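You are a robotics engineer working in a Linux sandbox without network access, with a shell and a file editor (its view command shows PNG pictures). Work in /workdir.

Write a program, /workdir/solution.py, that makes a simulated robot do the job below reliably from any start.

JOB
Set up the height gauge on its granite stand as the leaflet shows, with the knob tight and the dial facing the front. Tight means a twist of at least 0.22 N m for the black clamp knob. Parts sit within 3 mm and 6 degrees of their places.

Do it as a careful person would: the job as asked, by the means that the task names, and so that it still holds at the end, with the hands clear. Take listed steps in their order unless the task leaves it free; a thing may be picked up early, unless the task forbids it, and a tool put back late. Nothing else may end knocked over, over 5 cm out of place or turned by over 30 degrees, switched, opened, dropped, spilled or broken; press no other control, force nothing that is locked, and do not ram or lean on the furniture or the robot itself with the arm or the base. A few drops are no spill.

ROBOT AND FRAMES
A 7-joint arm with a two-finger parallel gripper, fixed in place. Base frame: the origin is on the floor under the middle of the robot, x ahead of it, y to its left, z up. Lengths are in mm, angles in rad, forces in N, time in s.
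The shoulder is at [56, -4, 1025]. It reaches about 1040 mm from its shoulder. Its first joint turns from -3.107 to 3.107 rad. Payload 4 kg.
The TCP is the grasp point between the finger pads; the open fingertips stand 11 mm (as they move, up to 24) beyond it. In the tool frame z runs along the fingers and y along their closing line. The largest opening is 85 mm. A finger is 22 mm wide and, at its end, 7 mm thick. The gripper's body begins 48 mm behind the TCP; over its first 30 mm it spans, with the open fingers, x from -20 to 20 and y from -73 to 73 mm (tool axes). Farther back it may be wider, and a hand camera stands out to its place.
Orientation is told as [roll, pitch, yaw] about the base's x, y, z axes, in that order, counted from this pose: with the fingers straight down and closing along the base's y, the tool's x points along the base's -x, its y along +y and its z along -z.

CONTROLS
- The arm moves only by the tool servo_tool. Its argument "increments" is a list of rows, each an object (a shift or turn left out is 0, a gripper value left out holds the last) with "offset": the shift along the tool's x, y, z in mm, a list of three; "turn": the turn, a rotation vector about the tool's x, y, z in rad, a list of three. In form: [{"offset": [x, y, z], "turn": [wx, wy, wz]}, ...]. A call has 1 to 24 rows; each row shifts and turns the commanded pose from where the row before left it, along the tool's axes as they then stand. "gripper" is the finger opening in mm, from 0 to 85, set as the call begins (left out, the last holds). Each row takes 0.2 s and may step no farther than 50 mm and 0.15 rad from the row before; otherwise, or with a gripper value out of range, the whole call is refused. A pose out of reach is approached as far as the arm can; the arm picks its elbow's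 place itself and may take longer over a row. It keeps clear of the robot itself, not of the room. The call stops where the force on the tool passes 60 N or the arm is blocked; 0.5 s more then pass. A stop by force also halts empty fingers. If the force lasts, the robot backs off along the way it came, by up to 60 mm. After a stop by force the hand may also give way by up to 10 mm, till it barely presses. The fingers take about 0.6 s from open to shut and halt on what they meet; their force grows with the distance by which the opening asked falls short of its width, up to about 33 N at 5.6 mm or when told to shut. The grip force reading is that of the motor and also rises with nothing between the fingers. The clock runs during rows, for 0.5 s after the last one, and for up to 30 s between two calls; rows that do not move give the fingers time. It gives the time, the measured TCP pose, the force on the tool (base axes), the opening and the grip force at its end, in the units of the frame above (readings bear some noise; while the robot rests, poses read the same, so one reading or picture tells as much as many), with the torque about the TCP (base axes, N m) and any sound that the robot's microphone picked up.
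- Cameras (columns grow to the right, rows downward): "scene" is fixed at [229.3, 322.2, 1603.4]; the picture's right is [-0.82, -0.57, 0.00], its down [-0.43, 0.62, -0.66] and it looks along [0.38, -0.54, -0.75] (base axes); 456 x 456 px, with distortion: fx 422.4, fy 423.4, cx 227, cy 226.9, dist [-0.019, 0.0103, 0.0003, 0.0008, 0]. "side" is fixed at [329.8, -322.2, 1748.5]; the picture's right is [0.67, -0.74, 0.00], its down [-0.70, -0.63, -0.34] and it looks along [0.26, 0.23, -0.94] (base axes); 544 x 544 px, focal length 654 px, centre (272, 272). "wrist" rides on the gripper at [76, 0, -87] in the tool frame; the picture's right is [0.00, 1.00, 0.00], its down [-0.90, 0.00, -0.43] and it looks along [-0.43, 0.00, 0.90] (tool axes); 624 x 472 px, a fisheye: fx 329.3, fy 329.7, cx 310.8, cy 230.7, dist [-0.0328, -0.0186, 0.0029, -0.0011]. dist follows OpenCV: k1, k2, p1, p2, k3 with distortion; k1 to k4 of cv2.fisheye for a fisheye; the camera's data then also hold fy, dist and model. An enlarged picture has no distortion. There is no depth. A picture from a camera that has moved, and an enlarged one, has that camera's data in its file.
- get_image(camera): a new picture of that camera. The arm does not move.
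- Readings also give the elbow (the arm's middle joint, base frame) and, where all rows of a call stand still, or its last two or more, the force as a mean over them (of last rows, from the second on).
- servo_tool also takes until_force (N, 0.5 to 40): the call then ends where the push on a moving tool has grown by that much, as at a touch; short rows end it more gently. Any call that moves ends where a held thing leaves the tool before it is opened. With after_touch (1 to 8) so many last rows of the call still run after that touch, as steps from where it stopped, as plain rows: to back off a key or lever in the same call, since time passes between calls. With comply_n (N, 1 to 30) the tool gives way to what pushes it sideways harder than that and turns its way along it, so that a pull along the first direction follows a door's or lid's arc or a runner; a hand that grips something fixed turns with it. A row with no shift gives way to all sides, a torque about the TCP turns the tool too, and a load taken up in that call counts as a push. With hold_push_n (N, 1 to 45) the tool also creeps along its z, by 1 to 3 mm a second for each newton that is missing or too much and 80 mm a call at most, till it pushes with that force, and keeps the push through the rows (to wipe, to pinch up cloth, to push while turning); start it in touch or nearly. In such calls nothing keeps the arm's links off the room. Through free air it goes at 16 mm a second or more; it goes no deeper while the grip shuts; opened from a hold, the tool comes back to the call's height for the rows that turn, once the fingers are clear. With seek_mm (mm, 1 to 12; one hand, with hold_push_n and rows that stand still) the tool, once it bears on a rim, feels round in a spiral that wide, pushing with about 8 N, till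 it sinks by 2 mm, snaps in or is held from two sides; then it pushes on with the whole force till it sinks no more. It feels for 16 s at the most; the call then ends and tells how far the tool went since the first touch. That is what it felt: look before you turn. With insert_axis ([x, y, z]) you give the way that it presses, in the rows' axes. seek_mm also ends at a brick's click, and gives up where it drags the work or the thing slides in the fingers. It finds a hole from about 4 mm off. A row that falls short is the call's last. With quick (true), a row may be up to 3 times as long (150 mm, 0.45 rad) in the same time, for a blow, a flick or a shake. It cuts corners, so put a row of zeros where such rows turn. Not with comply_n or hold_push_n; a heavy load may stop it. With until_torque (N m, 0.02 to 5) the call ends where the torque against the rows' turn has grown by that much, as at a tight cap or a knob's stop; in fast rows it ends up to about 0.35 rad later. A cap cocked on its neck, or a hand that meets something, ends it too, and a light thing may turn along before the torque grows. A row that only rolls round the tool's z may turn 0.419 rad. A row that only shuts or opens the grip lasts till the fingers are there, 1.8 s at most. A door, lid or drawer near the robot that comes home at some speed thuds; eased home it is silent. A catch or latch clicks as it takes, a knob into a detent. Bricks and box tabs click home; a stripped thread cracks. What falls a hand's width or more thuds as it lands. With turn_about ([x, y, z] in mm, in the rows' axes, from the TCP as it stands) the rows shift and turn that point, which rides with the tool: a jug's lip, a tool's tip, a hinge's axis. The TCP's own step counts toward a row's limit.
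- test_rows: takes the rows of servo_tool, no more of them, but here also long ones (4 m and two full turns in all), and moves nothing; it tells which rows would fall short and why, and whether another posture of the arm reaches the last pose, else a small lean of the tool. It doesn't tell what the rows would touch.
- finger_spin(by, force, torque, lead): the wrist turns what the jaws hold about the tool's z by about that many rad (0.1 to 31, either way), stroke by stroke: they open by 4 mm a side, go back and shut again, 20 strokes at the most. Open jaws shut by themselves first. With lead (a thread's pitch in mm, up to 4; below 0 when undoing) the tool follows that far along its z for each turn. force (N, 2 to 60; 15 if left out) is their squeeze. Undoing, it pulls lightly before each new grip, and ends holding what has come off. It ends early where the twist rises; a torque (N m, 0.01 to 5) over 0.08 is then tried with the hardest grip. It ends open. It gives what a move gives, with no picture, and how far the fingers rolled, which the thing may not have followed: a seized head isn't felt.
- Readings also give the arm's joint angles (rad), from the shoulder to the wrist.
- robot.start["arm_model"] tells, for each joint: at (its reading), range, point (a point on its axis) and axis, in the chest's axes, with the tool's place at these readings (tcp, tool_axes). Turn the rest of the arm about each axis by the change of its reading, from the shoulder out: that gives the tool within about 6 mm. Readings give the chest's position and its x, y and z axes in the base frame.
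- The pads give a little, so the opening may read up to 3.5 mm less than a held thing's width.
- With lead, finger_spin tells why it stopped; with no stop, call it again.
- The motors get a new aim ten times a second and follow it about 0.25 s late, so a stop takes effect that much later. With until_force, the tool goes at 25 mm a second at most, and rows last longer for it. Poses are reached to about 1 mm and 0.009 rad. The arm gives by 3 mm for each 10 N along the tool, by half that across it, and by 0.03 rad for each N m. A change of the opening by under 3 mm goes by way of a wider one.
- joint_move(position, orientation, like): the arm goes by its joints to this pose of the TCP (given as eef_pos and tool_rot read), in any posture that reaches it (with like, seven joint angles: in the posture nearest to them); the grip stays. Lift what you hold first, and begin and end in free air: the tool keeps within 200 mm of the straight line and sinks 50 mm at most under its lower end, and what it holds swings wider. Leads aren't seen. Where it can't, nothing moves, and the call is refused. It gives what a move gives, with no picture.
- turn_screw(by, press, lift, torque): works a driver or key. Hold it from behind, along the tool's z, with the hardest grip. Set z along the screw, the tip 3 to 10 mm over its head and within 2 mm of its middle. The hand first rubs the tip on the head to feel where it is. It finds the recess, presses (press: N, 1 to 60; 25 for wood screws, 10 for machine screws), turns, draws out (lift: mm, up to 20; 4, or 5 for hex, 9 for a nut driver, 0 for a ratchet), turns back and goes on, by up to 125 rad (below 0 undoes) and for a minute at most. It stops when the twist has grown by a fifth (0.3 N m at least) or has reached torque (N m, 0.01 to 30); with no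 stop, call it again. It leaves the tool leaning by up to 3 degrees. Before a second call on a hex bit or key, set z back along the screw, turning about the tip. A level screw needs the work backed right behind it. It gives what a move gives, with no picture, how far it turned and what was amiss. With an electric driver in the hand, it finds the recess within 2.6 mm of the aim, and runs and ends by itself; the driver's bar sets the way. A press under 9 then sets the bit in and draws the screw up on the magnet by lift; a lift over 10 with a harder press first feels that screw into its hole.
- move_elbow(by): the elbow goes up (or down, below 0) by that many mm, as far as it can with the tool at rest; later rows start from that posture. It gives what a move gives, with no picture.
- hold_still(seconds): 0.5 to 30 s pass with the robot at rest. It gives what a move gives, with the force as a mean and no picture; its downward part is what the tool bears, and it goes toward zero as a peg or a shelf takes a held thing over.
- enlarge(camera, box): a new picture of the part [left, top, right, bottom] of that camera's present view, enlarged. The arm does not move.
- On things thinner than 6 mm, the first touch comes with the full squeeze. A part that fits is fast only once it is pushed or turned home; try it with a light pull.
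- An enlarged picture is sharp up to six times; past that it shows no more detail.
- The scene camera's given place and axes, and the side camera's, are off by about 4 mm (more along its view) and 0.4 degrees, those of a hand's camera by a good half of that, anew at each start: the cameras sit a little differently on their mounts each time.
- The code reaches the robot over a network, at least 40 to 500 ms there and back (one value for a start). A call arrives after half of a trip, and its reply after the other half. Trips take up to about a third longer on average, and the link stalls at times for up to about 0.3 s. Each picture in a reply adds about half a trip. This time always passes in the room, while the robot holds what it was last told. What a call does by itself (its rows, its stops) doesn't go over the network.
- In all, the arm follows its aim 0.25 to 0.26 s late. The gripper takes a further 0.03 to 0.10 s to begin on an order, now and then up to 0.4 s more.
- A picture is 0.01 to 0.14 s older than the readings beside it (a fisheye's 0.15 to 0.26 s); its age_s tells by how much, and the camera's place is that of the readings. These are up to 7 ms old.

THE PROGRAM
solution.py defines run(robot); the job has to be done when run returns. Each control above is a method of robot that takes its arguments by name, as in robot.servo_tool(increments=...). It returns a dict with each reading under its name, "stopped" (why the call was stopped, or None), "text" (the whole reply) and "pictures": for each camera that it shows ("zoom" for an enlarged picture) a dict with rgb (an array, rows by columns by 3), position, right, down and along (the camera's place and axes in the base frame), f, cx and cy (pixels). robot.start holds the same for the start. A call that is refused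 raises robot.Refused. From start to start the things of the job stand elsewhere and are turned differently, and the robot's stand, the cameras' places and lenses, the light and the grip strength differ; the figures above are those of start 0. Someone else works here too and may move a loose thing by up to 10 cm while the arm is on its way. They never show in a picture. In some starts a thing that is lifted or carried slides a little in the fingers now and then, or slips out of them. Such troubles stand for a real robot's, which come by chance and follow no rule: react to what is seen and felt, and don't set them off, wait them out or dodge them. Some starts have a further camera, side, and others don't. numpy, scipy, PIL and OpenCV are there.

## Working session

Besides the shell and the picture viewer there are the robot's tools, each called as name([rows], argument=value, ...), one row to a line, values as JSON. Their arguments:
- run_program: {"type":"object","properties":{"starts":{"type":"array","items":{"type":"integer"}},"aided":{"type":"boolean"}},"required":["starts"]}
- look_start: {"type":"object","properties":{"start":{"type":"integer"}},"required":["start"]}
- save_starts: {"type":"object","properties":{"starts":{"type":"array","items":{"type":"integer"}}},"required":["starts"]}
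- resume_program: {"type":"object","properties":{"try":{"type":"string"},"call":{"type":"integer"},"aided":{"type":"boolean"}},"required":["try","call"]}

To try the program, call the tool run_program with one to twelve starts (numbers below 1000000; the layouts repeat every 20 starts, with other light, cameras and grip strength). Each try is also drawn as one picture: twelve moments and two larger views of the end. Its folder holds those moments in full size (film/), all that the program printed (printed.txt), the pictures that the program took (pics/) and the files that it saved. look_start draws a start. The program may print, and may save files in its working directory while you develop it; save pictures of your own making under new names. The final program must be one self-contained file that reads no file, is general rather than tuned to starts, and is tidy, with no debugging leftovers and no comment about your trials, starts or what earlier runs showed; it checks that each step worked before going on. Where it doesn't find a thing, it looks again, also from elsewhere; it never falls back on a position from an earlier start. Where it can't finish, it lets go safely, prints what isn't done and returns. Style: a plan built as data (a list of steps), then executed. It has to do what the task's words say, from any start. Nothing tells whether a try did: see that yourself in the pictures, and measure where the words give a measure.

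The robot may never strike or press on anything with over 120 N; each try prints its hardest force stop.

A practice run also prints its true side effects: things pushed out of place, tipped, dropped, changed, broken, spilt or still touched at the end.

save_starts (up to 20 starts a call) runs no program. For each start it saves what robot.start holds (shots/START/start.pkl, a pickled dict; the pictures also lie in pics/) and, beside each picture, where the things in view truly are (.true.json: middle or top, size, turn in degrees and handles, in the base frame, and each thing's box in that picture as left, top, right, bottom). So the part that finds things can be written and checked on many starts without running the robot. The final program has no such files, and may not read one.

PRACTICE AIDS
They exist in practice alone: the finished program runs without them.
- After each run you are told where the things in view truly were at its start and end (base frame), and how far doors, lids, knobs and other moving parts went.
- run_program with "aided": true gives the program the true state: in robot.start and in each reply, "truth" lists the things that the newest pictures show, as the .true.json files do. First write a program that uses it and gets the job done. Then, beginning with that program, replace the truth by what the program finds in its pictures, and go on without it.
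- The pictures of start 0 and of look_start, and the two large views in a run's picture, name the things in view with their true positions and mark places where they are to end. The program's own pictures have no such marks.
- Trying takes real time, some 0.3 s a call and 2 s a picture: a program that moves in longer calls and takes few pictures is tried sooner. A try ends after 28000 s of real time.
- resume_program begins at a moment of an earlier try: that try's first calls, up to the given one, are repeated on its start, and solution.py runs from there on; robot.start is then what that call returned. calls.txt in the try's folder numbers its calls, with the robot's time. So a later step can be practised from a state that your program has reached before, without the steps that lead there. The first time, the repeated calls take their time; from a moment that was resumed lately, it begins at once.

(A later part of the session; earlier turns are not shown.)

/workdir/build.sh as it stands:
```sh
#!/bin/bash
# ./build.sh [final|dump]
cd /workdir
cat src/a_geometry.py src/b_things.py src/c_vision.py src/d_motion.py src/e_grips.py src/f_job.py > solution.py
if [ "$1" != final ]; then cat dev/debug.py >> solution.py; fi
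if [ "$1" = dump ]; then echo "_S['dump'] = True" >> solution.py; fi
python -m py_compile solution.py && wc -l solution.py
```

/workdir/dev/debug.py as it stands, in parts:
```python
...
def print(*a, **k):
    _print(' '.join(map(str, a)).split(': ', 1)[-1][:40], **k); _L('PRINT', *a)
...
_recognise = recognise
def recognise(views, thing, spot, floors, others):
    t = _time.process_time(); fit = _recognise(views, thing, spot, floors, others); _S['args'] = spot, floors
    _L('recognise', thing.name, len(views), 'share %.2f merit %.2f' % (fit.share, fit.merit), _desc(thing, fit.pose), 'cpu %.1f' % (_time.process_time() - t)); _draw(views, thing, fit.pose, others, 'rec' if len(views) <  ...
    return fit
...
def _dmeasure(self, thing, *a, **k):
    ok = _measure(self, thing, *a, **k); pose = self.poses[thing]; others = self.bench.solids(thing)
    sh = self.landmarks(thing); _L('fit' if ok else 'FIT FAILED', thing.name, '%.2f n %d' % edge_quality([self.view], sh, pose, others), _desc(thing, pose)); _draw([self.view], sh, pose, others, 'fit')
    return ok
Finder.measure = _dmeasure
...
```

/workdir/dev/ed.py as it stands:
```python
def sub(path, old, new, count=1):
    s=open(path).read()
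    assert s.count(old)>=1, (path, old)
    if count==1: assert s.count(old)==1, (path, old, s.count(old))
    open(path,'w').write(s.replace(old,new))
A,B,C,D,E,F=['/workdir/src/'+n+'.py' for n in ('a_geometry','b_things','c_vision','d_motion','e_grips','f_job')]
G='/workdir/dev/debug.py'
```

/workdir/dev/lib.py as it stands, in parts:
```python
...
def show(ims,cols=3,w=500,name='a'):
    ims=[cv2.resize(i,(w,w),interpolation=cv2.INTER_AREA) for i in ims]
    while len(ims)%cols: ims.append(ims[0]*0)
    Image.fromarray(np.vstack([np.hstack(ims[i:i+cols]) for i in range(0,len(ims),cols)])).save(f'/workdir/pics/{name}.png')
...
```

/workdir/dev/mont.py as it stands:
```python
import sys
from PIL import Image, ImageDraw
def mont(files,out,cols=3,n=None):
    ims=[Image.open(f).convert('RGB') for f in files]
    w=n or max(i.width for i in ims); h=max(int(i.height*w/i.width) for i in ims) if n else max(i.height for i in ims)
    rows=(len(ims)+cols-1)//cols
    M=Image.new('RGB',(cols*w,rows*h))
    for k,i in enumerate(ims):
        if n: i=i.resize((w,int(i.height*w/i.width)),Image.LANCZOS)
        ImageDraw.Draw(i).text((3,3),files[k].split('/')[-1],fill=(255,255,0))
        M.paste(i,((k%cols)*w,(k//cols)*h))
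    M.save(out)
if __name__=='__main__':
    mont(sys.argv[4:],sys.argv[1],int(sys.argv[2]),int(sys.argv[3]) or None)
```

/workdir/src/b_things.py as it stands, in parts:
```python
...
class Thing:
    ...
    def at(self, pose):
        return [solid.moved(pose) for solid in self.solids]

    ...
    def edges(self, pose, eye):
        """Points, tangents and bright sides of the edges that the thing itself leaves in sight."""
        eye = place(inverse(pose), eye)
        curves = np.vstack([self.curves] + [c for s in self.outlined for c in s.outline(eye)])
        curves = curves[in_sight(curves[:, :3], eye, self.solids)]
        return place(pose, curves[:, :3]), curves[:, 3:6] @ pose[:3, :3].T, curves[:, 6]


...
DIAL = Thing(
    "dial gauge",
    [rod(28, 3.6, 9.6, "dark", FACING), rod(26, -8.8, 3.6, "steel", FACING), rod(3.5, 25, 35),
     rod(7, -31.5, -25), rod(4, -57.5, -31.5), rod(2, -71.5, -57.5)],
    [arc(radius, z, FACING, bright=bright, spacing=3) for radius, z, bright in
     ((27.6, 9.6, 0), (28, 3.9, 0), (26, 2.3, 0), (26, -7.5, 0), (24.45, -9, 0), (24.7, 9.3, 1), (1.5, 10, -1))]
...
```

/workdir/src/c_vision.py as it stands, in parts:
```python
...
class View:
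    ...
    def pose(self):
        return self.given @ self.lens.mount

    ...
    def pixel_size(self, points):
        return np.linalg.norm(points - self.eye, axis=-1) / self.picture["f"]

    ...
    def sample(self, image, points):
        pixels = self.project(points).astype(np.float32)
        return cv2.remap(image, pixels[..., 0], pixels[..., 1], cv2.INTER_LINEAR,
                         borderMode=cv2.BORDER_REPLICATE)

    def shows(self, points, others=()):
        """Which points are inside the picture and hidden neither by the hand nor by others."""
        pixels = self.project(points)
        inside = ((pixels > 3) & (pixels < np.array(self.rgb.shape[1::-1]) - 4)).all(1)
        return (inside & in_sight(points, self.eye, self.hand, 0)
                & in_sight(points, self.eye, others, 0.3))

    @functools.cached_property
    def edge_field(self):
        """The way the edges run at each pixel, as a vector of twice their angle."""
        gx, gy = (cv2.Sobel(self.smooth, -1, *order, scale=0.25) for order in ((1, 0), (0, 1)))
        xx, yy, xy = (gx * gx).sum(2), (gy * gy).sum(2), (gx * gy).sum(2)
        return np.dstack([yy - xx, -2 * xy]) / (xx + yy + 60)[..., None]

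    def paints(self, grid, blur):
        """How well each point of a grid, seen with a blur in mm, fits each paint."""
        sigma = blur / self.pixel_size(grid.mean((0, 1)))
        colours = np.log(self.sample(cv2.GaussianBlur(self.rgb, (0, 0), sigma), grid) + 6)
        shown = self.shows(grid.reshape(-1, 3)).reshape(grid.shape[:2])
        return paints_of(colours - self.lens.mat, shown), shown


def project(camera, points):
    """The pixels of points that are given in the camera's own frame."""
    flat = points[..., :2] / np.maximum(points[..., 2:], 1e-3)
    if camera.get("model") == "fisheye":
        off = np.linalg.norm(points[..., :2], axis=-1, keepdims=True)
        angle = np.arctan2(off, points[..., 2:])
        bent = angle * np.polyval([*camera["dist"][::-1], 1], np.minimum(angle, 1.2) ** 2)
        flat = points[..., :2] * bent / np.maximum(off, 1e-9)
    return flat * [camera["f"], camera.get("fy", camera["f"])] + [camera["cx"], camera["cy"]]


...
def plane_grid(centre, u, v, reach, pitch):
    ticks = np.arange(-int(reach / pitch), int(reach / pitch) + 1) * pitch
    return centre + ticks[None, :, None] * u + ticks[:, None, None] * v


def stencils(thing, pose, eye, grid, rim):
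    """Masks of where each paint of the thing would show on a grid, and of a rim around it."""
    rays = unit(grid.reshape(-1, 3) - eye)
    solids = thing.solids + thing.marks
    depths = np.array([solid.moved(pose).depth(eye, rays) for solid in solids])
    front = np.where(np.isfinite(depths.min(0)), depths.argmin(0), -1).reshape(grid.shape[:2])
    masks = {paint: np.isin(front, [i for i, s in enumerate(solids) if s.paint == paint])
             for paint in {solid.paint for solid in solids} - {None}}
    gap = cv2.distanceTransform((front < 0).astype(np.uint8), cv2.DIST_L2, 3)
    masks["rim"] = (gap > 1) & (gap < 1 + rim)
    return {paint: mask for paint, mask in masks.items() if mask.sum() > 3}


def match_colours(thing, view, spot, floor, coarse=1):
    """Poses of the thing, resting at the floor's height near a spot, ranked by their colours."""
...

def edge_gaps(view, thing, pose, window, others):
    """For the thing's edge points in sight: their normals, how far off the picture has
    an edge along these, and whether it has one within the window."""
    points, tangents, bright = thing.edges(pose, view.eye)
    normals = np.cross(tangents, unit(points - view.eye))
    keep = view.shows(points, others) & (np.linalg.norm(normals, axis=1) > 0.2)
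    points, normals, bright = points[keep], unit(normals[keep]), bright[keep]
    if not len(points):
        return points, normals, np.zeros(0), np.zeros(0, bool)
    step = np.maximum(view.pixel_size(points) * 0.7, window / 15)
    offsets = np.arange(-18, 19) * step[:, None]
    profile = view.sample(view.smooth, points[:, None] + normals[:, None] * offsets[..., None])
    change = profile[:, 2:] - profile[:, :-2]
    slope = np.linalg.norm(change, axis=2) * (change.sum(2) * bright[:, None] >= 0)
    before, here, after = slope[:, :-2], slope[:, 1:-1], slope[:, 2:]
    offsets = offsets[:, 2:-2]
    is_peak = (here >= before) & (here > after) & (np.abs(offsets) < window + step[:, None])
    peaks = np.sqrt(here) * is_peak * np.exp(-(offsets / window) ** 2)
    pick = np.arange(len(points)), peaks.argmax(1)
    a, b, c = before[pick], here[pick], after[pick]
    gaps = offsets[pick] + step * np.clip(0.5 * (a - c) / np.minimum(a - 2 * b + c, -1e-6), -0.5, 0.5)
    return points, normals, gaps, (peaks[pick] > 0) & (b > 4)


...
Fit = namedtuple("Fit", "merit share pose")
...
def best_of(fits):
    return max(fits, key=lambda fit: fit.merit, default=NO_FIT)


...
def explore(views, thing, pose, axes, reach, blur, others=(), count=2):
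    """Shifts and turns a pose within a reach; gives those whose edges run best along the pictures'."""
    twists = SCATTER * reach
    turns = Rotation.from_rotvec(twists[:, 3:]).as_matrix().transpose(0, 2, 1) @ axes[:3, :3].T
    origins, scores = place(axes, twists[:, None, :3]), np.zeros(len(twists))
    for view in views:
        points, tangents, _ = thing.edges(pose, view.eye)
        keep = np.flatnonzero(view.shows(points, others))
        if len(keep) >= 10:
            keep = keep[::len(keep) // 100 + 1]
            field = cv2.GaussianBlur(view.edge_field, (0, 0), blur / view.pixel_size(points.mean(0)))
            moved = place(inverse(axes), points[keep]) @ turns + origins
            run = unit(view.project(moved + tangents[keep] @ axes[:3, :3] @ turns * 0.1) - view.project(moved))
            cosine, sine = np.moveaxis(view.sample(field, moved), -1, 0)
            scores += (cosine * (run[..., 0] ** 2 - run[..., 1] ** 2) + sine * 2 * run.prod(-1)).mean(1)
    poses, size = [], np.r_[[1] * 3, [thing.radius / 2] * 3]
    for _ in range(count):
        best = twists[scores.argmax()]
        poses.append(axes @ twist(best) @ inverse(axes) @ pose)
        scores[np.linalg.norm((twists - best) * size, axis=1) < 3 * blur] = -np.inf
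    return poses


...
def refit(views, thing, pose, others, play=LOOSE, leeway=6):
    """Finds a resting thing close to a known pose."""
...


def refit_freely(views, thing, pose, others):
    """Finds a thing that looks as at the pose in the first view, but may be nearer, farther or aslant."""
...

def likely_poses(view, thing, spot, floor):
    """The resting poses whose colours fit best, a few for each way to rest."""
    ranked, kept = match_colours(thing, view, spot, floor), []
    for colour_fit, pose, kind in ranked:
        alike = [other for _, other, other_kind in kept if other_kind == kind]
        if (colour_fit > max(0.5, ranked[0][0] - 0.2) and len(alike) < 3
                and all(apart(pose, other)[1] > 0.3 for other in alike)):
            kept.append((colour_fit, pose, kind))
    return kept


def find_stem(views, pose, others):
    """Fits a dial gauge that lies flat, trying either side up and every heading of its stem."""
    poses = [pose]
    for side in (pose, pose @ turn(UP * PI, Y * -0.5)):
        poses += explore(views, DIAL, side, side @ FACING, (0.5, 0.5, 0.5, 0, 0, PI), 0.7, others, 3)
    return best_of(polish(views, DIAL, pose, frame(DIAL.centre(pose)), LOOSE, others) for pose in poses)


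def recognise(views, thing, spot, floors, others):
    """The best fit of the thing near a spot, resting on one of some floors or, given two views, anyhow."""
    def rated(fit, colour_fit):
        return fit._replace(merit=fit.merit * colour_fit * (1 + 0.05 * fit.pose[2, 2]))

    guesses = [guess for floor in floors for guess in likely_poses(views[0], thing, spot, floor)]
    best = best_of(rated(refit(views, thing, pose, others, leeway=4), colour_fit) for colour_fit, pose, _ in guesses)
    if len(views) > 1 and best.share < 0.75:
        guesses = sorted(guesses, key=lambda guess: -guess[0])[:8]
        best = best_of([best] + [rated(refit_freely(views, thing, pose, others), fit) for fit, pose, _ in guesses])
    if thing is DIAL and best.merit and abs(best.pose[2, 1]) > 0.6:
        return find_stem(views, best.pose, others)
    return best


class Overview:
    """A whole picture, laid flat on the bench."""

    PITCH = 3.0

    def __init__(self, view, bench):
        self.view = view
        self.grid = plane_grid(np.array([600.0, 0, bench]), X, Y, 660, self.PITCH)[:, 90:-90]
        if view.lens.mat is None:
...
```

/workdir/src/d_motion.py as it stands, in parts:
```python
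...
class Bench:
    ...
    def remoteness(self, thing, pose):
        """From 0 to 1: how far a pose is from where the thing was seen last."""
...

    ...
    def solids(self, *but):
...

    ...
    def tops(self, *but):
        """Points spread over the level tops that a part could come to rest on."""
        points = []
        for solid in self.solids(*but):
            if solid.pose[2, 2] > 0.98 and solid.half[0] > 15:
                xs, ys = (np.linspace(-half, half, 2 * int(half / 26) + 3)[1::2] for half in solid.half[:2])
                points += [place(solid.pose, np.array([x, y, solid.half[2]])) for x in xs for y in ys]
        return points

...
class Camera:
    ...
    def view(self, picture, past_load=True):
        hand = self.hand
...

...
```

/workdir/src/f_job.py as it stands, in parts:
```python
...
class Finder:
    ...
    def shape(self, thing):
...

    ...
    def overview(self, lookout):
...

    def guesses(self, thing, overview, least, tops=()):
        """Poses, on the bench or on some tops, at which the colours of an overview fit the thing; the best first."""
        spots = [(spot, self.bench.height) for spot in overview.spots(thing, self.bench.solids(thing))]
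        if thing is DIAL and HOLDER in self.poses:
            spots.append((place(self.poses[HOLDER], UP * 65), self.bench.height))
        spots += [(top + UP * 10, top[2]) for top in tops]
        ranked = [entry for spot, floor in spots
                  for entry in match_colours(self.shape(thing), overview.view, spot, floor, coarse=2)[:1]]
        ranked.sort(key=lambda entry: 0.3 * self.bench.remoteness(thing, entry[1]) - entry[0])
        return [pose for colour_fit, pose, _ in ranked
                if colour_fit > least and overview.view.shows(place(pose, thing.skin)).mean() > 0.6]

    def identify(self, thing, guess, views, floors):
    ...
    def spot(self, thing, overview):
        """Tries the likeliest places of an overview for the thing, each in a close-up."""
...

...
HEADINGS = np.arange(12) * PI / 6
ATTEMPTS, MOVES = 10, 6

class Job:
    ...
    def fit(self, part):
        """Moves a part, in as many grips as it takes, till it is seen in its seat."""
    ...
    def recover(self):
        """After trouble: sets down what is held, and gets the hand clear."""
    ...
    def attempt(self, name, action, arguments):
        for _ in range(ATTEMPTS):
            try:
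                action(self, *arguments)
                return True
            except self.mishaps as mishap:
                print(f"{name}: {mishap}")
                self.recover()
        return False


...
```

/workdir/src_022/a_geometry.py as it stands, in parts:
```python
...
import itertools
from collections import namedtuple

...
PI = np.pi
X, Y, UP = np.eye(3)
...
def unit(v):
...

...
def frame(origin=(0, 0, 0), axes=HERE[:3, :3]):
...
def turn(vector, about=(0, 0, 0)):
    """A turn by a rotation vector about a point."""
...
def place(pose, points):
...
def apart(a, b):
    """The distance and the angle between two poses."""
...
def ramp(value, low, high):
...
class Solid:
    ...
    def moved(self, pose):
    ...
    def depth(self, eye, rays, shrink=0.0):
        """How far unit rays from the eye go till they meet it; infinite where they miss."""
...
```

```bash
cd /workdir && python - <<'E'
exec(open('dev/ed.py').read())
sub(C,'''    def rated(fit, colour_fit):
        return fit._replace(merit=fit.merit * colour_fit * (1 + 0.05 * fit.pose[2, 2]))

''','''    def rated(fit, colour_fit):
        credit = plausibility(views, thing, fit.pose, min(floors), others)
        return Fit(fit.merit * credit * colour_fit * (1 + 0.05 * fit.pose[2, 2]), fit.share * credit, fit.pose)

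''')
sub(C,'''def recognise(''','''def plausibility(views, thing, pose, floor, others):
    """From 0 to 1; low for a pose that is sunk into the floor or mostly out of sight."""
    in_view = np.mean([view.shows(thing.edges(pose, view.eye)[0], others).mean() for view in views])
    return ramp(in_view, 0.25, 0.6) * ramp(floor - place(pose, thing.skin)[:, 2].min(), 12, 6)


def recognise(''')
sub(D,"if solid.pose[2, 2] > 0.98 and solid.half[0] > 15:","if solid.pose[2, 2] > 0.98 and solid.half[0] > (20 if solid.is_round else 15):")
sub(F,'''        ranked.sort(key=lambda entry: 0.3 * self.bench.remoteness(thing, entry[1]) - entry[0])
        return [pose for colour_fit, pose, _ in ranked
                if colour_fit > least and overview.view.shows(place(pose, thing.skin)).mean() > 0.6]
''','''        ranked.sort(key=lambda entry: 0.3 * self.bench.remoteness(thing, entry[1]) - entry[0])
        return [pose for colour_fit, pose, _ in ranked
                if colour_fit > least and overview.view.shows(place(pose, thing.skin), others).mean() > 0.6]
''')
sub(F,'''        spots = [(spot, self.bench.height) for spot in overview.spots(thing, self.bench.solids(thing))]
''','''        others = self.bench.solids(thing)
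        spots = [(spot, self.bench.height) for spot in overview.spots(thing, others)]
''')
E
time python dev/t21.py 'runs/022_start82/f{099,106,142,166,181,198,213,229,267,274,289,307,360}*exa.pkl' $(ls runs/022_start82/f{099,106,142,166,181,198,213,229,267,274,289,307,360}*exa.pkl) runs/022_start84/f233_knob_exa.pkl
```

```text
n 14 good 0 cpu 6.3 low shares [np.float64(0.46)]
WRONG 022_start82/f166_anvil_exa near share 0.62 d 11 a 86 merit 2.6
miss  022_start82/f181_anvil_exa near share 0.38 d 6 a 14 merit 1.6
miss  022_start84/f233_knob_exa near share 0.46 d 2 a 6 merit 2.1
false shares [np.float64(0.62), np.float64(0.38), np.float64(0.35), np.float64(0.35), np.float64(0.29), np.float64(0.28), np.float64(0.28), np.float64(0.28), np.float64(0.27), np.float64(0.25), np.float64(0.24), np.float64(0.22)]
real	0m47.097s
user	1m29.452s
sys	0m0.440s
```

```bash
cd /workdir/runs/022_start82; python ../../dev/mont.py /workdir/pics/a.png 3 620 f{099,142,198,213,267,274}_anvil_exa.jpg ../022_start84/f233_knob_exa.jpg ../022_start83/f23*_knob_exa.jpg
```

```text
Traceback (most recent call last):
  File "/workdir/runs/022_start82/../../dev/mont.py", line 14, in <module>
    mont(sys.argv[4:],sys.argv[1],int(sys.argv[2]),int(sys.argv[3]) or None)
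    ~~~~^^^^^^^^^^^^^^^^^^^^^^^^^^^^^^^^^^^^^^^^^^^^^^^^^^^^^^^^^^^^^^^^^^^^
  File "/workdir/runs/022_start82/../../dev/mont.py", line 4, in mont
    ims=[Image.open(f).convert('RGB') for f in files]
         ~~~~~~~~~~^^^
FileNotFoundError: [Errno 2] No such file or directory: '../022_start83/f23*_knob_exa.jpg'
```

View /workdir/pics/a.png

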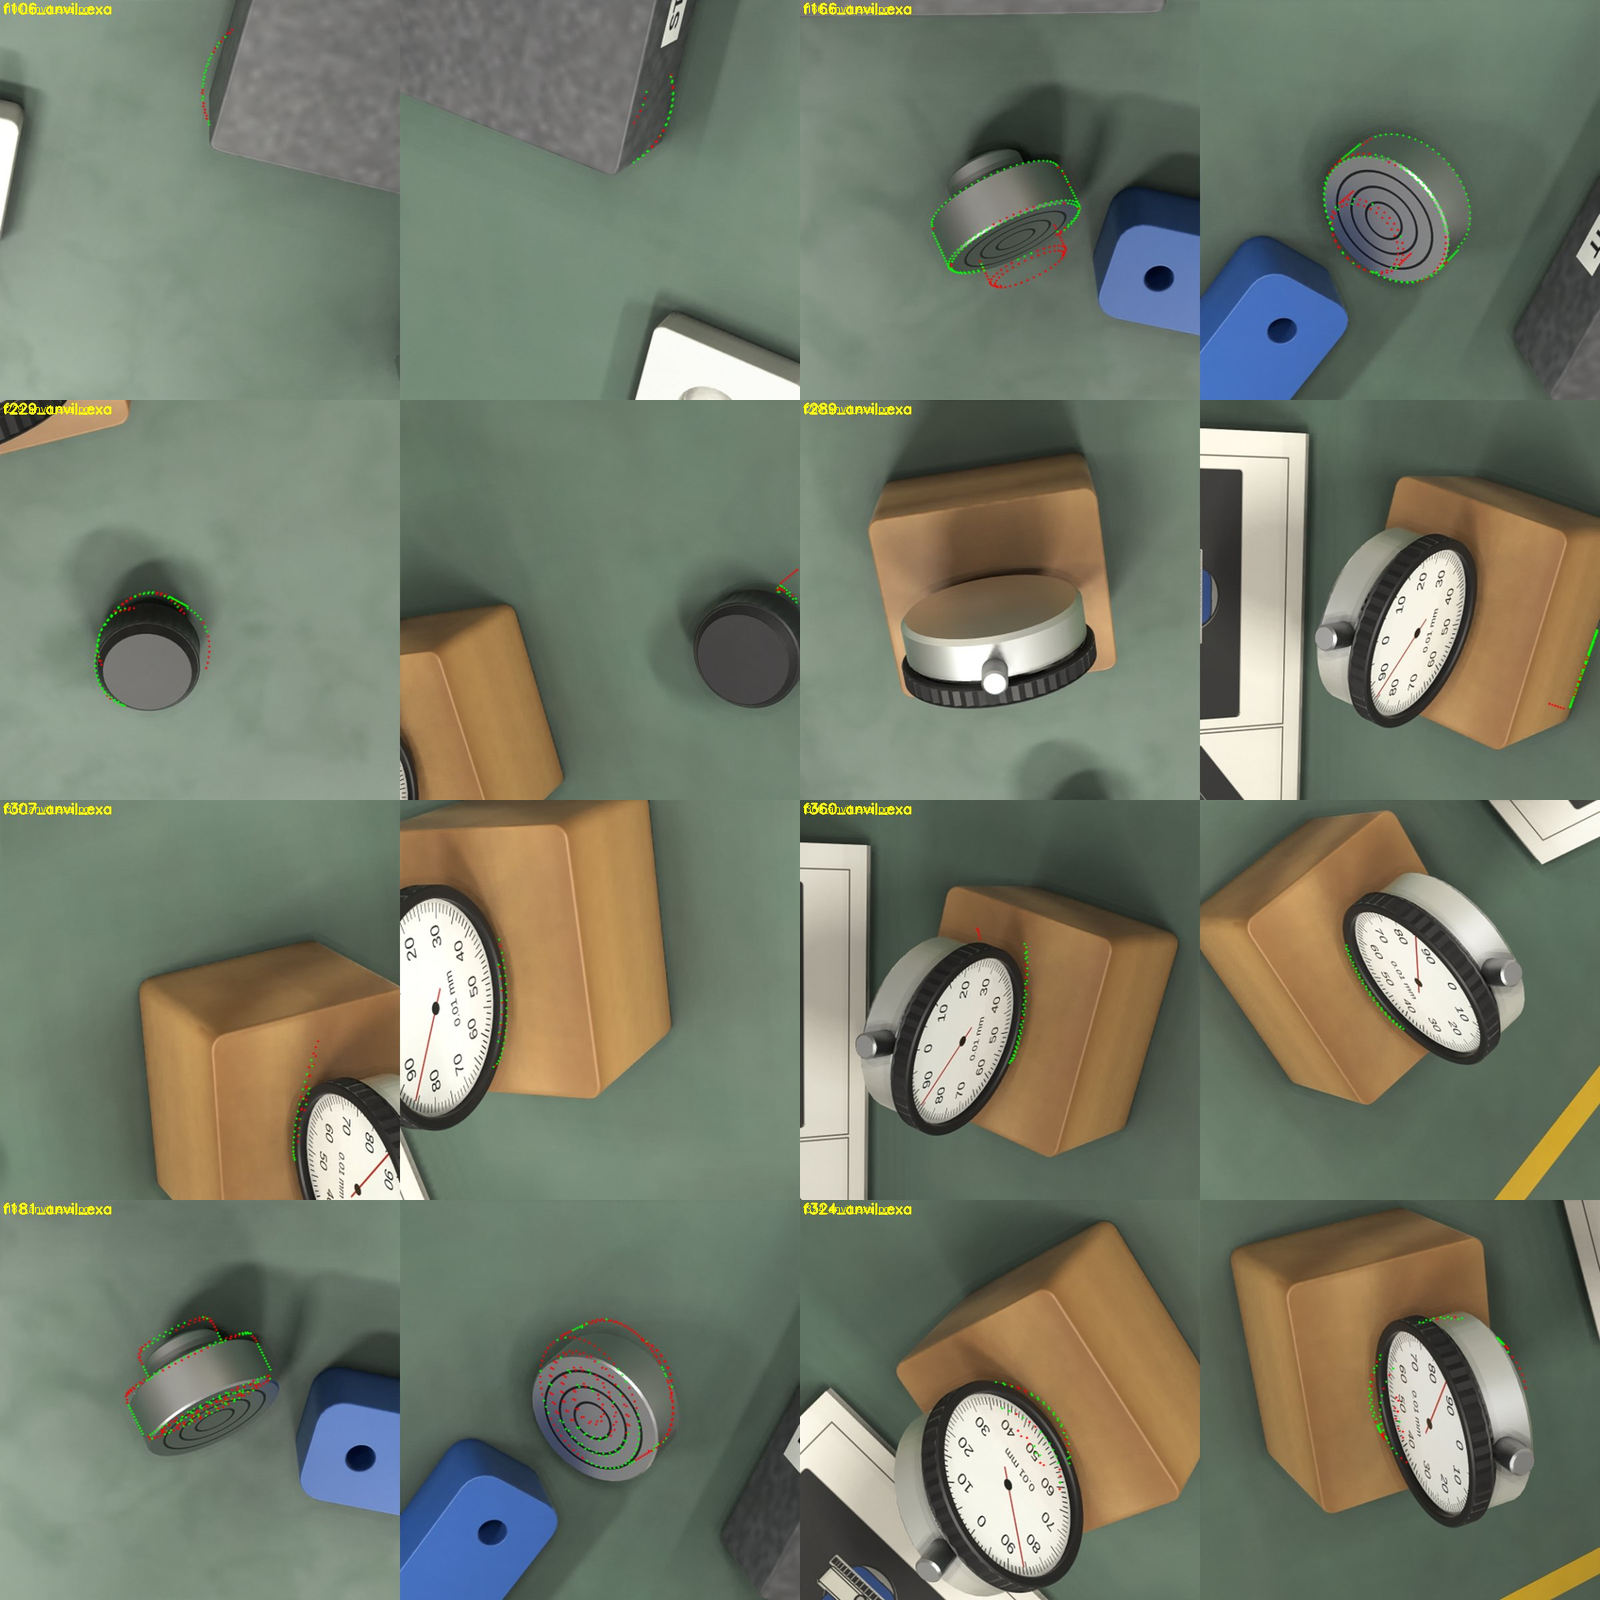

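```bash
cd /workdir/runs/022_start82; python ../../dev/mont.py /workdir/pics/a.png 3 520 f{099,142,198,213,267,274}_anvil_exa.jpg ../022_start84/f233_knob_exa.jpg $(ls ../022_start8[35]/f2*_knob_exa.jpg | head -2)
```

```text
(no output)
```

View /workdir/pics/a.png

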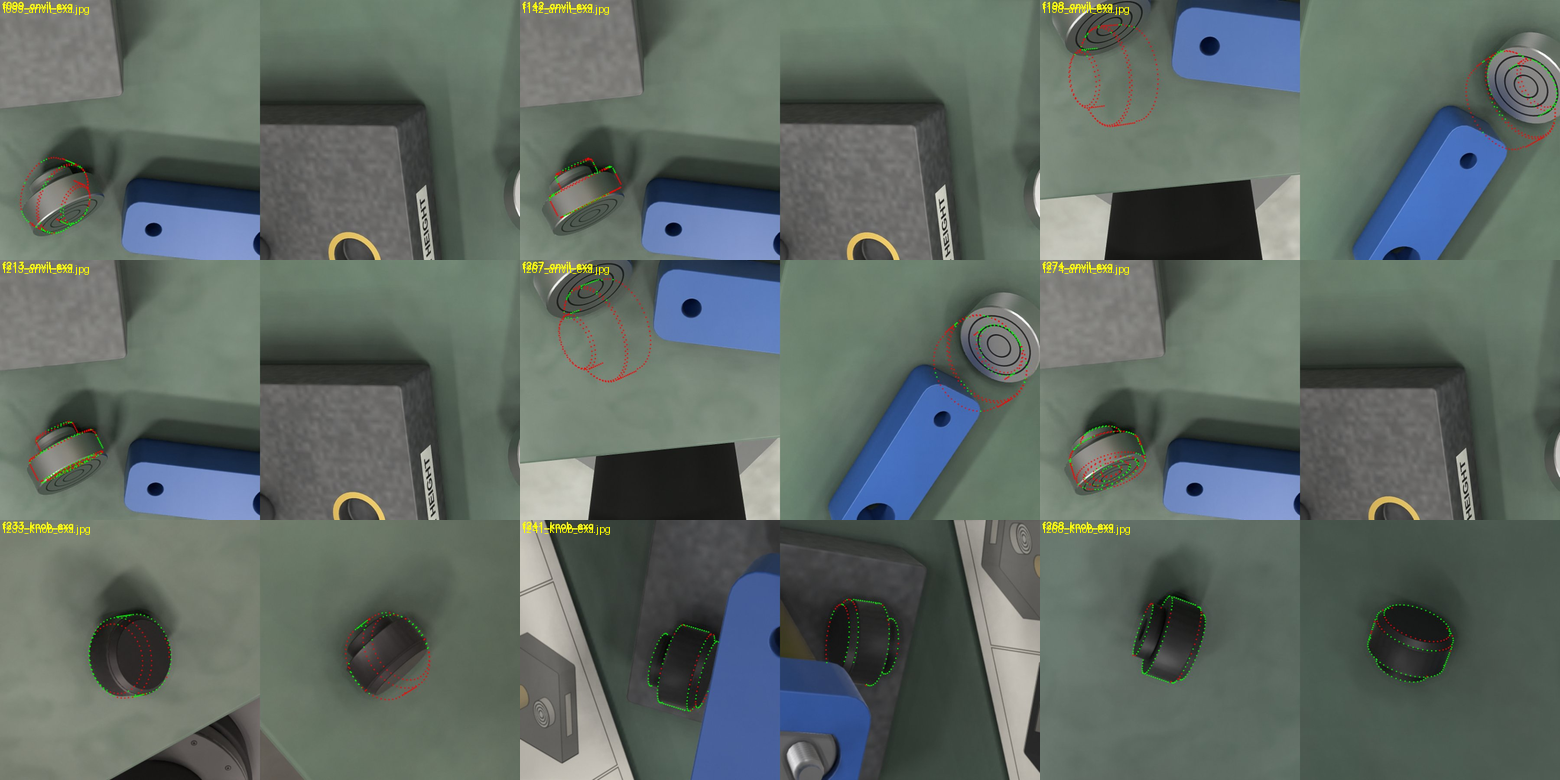

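```bash
cd /workdir && cp src/c_vision.py /tmp/c_old.py && python - <<'E'
exec(open('dev/ed.py').read())
s=open(C).read()
a=s.index('def stencils('); b=s.index('def edge_gaps(')
s=s[:a]+'''class Window:
    """The surroundings of a spot in one view, on a grid that faces the camera, to slide stencils of a thing over."""

    def __init__(self, view, thing, spot, coarse):
        self.thing, self.eye, self.spot, self.rim = thing, view.eye, spot, 1 + 3 / coarse
        self.pitch, along = max(1.0, thing.radius / 32) * coarse, unit(spot - view.eye)
        across = unit(np.cross(view.pose[:3, 1], along))
        self.axes, size = np.array([across, np.cross(along, across), along]), 1.2 * thing.radius + 6
        wide, self.grid = (plane_grid(spot, *self.axes[:2], size + extra, self.pitch)
                           for extra in (24 + thing.radius / 4, 0))
        paints, shown = view.paints(wide, self.pitch / 2)
        paints["rim"] = np.max([paints["mat"], paints["wood"], 0.6 - 0.6 * paints[thing.paint]], 0)
        self.paints = {name: np.where(shown, value, np.float32(0.45)) for name, value in paints.items()}
        smooth = cv2.GaussianBlur(view.smooth, (0, 0), 0.4 * self.pitch / view.pixel_size(spot))
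        self.field = cv2.GaussianBlur(edge_field(view.sample(smooth, wide)) * shown[..., None], (0, 0), 0.8)

    def cells(self, points):
        """Where points show on the grid, counted from its middle."""
        rays = (points - self.eye) @ self.axes.T
        return rays[..., :2] / rays[..., 2:] * np.linalg.norm(self.spot - self.eye) / self.pitch

    def paint_stencils(self, pose):
        """Masks of where each paint of the thing would show, and of a rim around it."""
        rays, solids = unit(self.grid.reshape(-1, 3) - self.eye), self.thing.solids + self.thing.marks
        depths = np.array([solid.moved(pose).depth(self.eye, rays) for solid in solids])
        front = np.where(np.isfinite(depths.min(0)), depths.argmin(0), -1).reshape(self.grid.shape[:2])
        masks = {paint: np.isin(front, [i for i, s in enumerate(solids) if s.paint == paint])
                 for paint in {solid.paint for solid in solids} - {None}}
        gap = cv2.distanceTransform((front < 0).astype(np.uint8), cv2.DIST_L2, 3)
        masks["rim"] = (gap > 1) & (gap < 1 + self.rim)
        return {paint: mask for paint, mask in masks.items() if mask.sum() > 3}

    def edge_stencil(self, pose):
        """The edge field that the thing would show."""
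        points, tangents, _ = self.thing.edges(pose, self.eye)
        cells, size = self.cells(points), len(self.grid)
        u, v = unit(self.cells(points + 0.1 * tangents) - cells).T
        columns, rows = np.clip(np.round(cells).astype(int) + size // 2, 0, size - 1).T
        stencil = np.zeros((size, size, 2), np.float32)
        np.add.at(stencil, (rows, columns), np.c_[u * u - v * v, 2 * u * v] / len(points))
        return stencil

    def match(self, pose, centres):
        """How well the colours and the edges fit the thing, turned as in a pose, at each of some centres."""
        centre = self.thing.centre(pose)
        pose = frame(self.eye + self.axes[2] * np.linalg.norm(centre - self.eye) - centre) @ pose
        masks = self.paint_stencils(pose)
        weights = np.array([mask.sum() ** 0.35 for mask in masks.values()])
        colours = sum(cv2.matchTemplate(self.paints[paint], np.float32(mask * weight / mask.sum()), cv2.TM_CCORR)
                      for (paint, mask), weight in zip(masks.items(), weights / weights.sum()))
        edges = cv2.matchTemplate(self.field, self.edge_stencil(pose), cv2.TM_CCORR)
        cells = np.float32(self.cells(centres) + len(edges) // 2)
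        return cv2.remap(np.dstack([colours + 0 * edges, edges]), cells, None, cv2.INTER_LINEAR)


Guess = namedtuple("Guess", "merit colour pose kind")


def match_looks(thing, views, spot, floor, coarse=1):
    """Poses of the thing, resting at the floor's height where the first view shows a spot; the likeliest first."""
    def on_ray(height):
        eye = views[0].eye
        return eye + (spot - eye) * (floor + height - eye[2]) / (spot[2] - eye[2])

    guesses = []
    for kind, (rest, headings) in enumerate(thing.rests):
        middle = on_ray(thing.centre(rest)[2])
        windows = [Window(view, thing, middle, coarse) for view in views]
        centres = plane_grid(middle, X, Y, 30 + thing.radius / 4, windows[0].pitch)
        for heading in np.arange(0, headings, coarse) * 2 * PI / headings:
            pose = frame(middle) @ turn(UP * heading) @ frame(-thing.centre(rest)) @ rest
            scores = np.mean([window.match(pose, centres) for window in windows], 0).reshape(-1, 2)
            merits = scores @ (1, EDGE_WEIGHT)
            best = merits.argmax()
            guesses.append(Guess(merits[best], scores[best, 0], frame(centres.reshape(-1, 3)[best] - middle) @ pose, kind))
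    return sorted(guesses, key=lambda guess: -guess.merit)


'''+s[b:]
open(C,'w').write(s)
sub(C,'''    @functools.cached_property
    def edge_field(self):
        """The way the edges run at each pixel, as a vector of twice their angle."""
        gx, gy = (cv2.Sobel(self.smooth, -1, *order, scale=0.25) for order in ((1, 0), (0, 1)))
        xx, yy, xy = (gx * gx).sum(2), (gy * gy).sum(2), (gx * gy).sum(2)
        return np.dstack([yy - xx, -2 * xy]) / (xx + yy + 60)[..., None]
''','''    @functools.cached_property
    def field(self):
        return edge_field(self.smooth)
''')
sub(C,'view.edge_field,','view.field,')
sub(C,'''def project(camera, points):''','''def edge_field(image):
    """The way the edges run at each pixel, as a vector of twice their angle."""
    gx, gy = (cv2.Sobel(image, -1, *order, scale=0.25) for order in ((1, 0), (0, 1)))
    xx, yy, xy = (gx * gx).sum(2), (gy * gy).sum(2), (gx * gy).sum(2)
    return np.dstack([yy - xx, -2 * xy]) / (xx + yy + 60)[..., None]


def project(camera, points):''')
sub(C,'''Guess = namedtuple''','''EDGE_WEIGHT = 1.0
Guess = namedtuple''')
s=open(C).read()
a=s.index('def likely_poses('); b=s.index('def find_stem(')
s=s[:a]+'''def likely_poses(views, thing, spot, floor):
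    """The resting poses whose looks fit best, a few for each way to rest."""
    guesses, kept = match_looks(thing, views, spot, floor), []
    for guess in guesses:
        alike = [other.pose for other in kept if other.kind == guess.kind]
        if (guess.colour > 0.45 and guess.merit > guesses[0].merit - 0.25 and len(alike) < 3
                and all(apart(guess.pose, other)[1] > 0.3 for other in alike)):
            kept.append(guess)
    return kept


'''+s[b:]
a=s.index('def recognise('); b=s.index('class Overview')
s=s[:a]+'''def recognise(views, thing, spot, floors, others):
    """The best fit of the thing near a spot, resting on one of some floors or, given two views, anyhow."""
    def rated(fit, guess):
        credit = plausibility(views, thing, fit.pose, min(floors), others)
        return Fit(fit.merit * credit * guess.colour * (1 + 0.05 * fit.pose[2, 2]), fit.share * credit, fit.pose)

    def best_guesses(views):
        guesses = [guess for floor in floors for guess in likely_poses(views, thing, spot, floor)]
        return sorted(guesses, key=lambda guess: -guess.merit)[:8]

    best = best_of(rated(refit(views, thing, guess.pose, others, leeway=4), guess) for guess in best_guesses(views))
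    if len(views) > 1 and best.share < 0.75:
        best = best_of([best] + [rated(refit_freely(views, thing, guess.pose, others), guess)
                                 for guess in best_guesses(views[:1])])
    if thing is DIAL and best.merit and abs(best.pose[2, 1]) > 0.6:
        return find_stem(views, best.pose, others)
    return best


'''+s[b:]
open(C,'w').write(s)
sub(F,'''        ranked = [entry for spot, floor in spots
                  for entry in match_colours(self.shape(thing), overview.view, spot, floor, coarse=2)[:1]]
        ranked.sort(key=lambda entry: 0.3 * self.bench.remoteness(thing, entry[1]) - entry[0])
        return [pose for colour_fit, pose, _ in ranked
                if colour_fit > least and overview.view.shows(place(pose, thing.skin), others).mean() > 0.6]
''','''        guesses = [match_looks(self.shape(thing), [overview.view], *spot, coarse=2)[0] for spot in spots]
        guesses.sort(key=lambda guess: 0.3 * self.bench.remoteness(thing, guess.pose) - guess.merit)
        return [guess.pose for guess in guesses
                if guess.colour > least and overview.view.shows(place(guess.pose, thing.skin), others).mean() > 0.6]
''')
E
time python dev/t21.py $(ls runs/022_start82/f{099,106,166,181,198,229,267,289}*exa.pkl) runs/022_start84/f233_knob_exa.pkl
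```

```text
n 9 good 3 cpu 6.4 low shares [np.float64(0.86), np.float64(0.93), np.float64(0.95)]
false shares [np.float64(0.39), np.float64(0.3), np.float64(0.29), np.float64(0.28), np.float64(0.25), np.float64(0.25)]
real	0m30.416s
user	0m58.101s
sys	0m0.432s
```

```bash
cd /workdir && ls runs/02[0-4]_*/*rec.pkl | wc -l; time python dev/t21.py 'runs/02[1-4]_*/*rec.pkl' | sed 's/np.float64//g' | cut -c1-150
```

```text
305
n 197 good 197 cpu 0.9 low shares [(0.58), (0.63), (0.66), (0.66), (0.66), (0.67), (0.67), (0.68)]
false shares []
real	1m38.171s
user	3m7.597s
sys	0m2.487s
```

```bash
cd /workdir && time python dev/t21.py 'runs/02[0134]_*/*exa.pkl' 'runs/022_start8[3-6]/*exa.pkl' 'runs/022_start92/*exa.pkl' > /tmp/r.txt; sed 's/np.float64//g' /tmp/r.txt | cut -c1-150
```

```text
n 142 good 87 cpu 3.2 low shares [(0.71), (0.71), (0.76), (0.76), (0.77), (0.78), (0.79), (0.79)]
WRONG 022_start83/f115_arm_exa - share 0.56 d 12 a 180 merit 2.1
false shares [(0.56), (0.43), (0.42), (0.38), (0.38), (0.37), (0.36), (0.36), (0.36), (0.35), (0.35), (0.35)]
real	3m52.058s
user	7m35.158s
sys	0m2.318s
```

```bash
cd /workdir && python - <<'E'
exec(open('dev/ed.py').read())
sub(F,'''        for _ in range(ATTEMPTS):
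            try:
                action(self, *arguments)
                return True
            except self.mishaps as mishap:
                print(f"{name}: {mishap}")
                self.recover()
        return False
''','''        """Carries out a step, starting it anew after trouble, unless the same trouble keeps coming."""
        troubles = Counter()
        while max(troubles.values(), default=0) < PATIENCE and troubles.total() < 3 * PATIENCE:
            try:
                action(self, *arguments)
                return True
            except self.mishaps as mishap:
                print(f"{name}: {mishap}")
                troubles[str(mishap)] += 1
                self.recover()
        return False
''')
sub(F,"ATTEMPTS, MOVES = 10, 6","PATIENCE, MOVES = 5, 6")
sub(A,"from collections import namedtuple","from collections import Counter, namedtuple")
E
./build.sh dump; cp -r src src_025
```

```text
2016 solution.py
```

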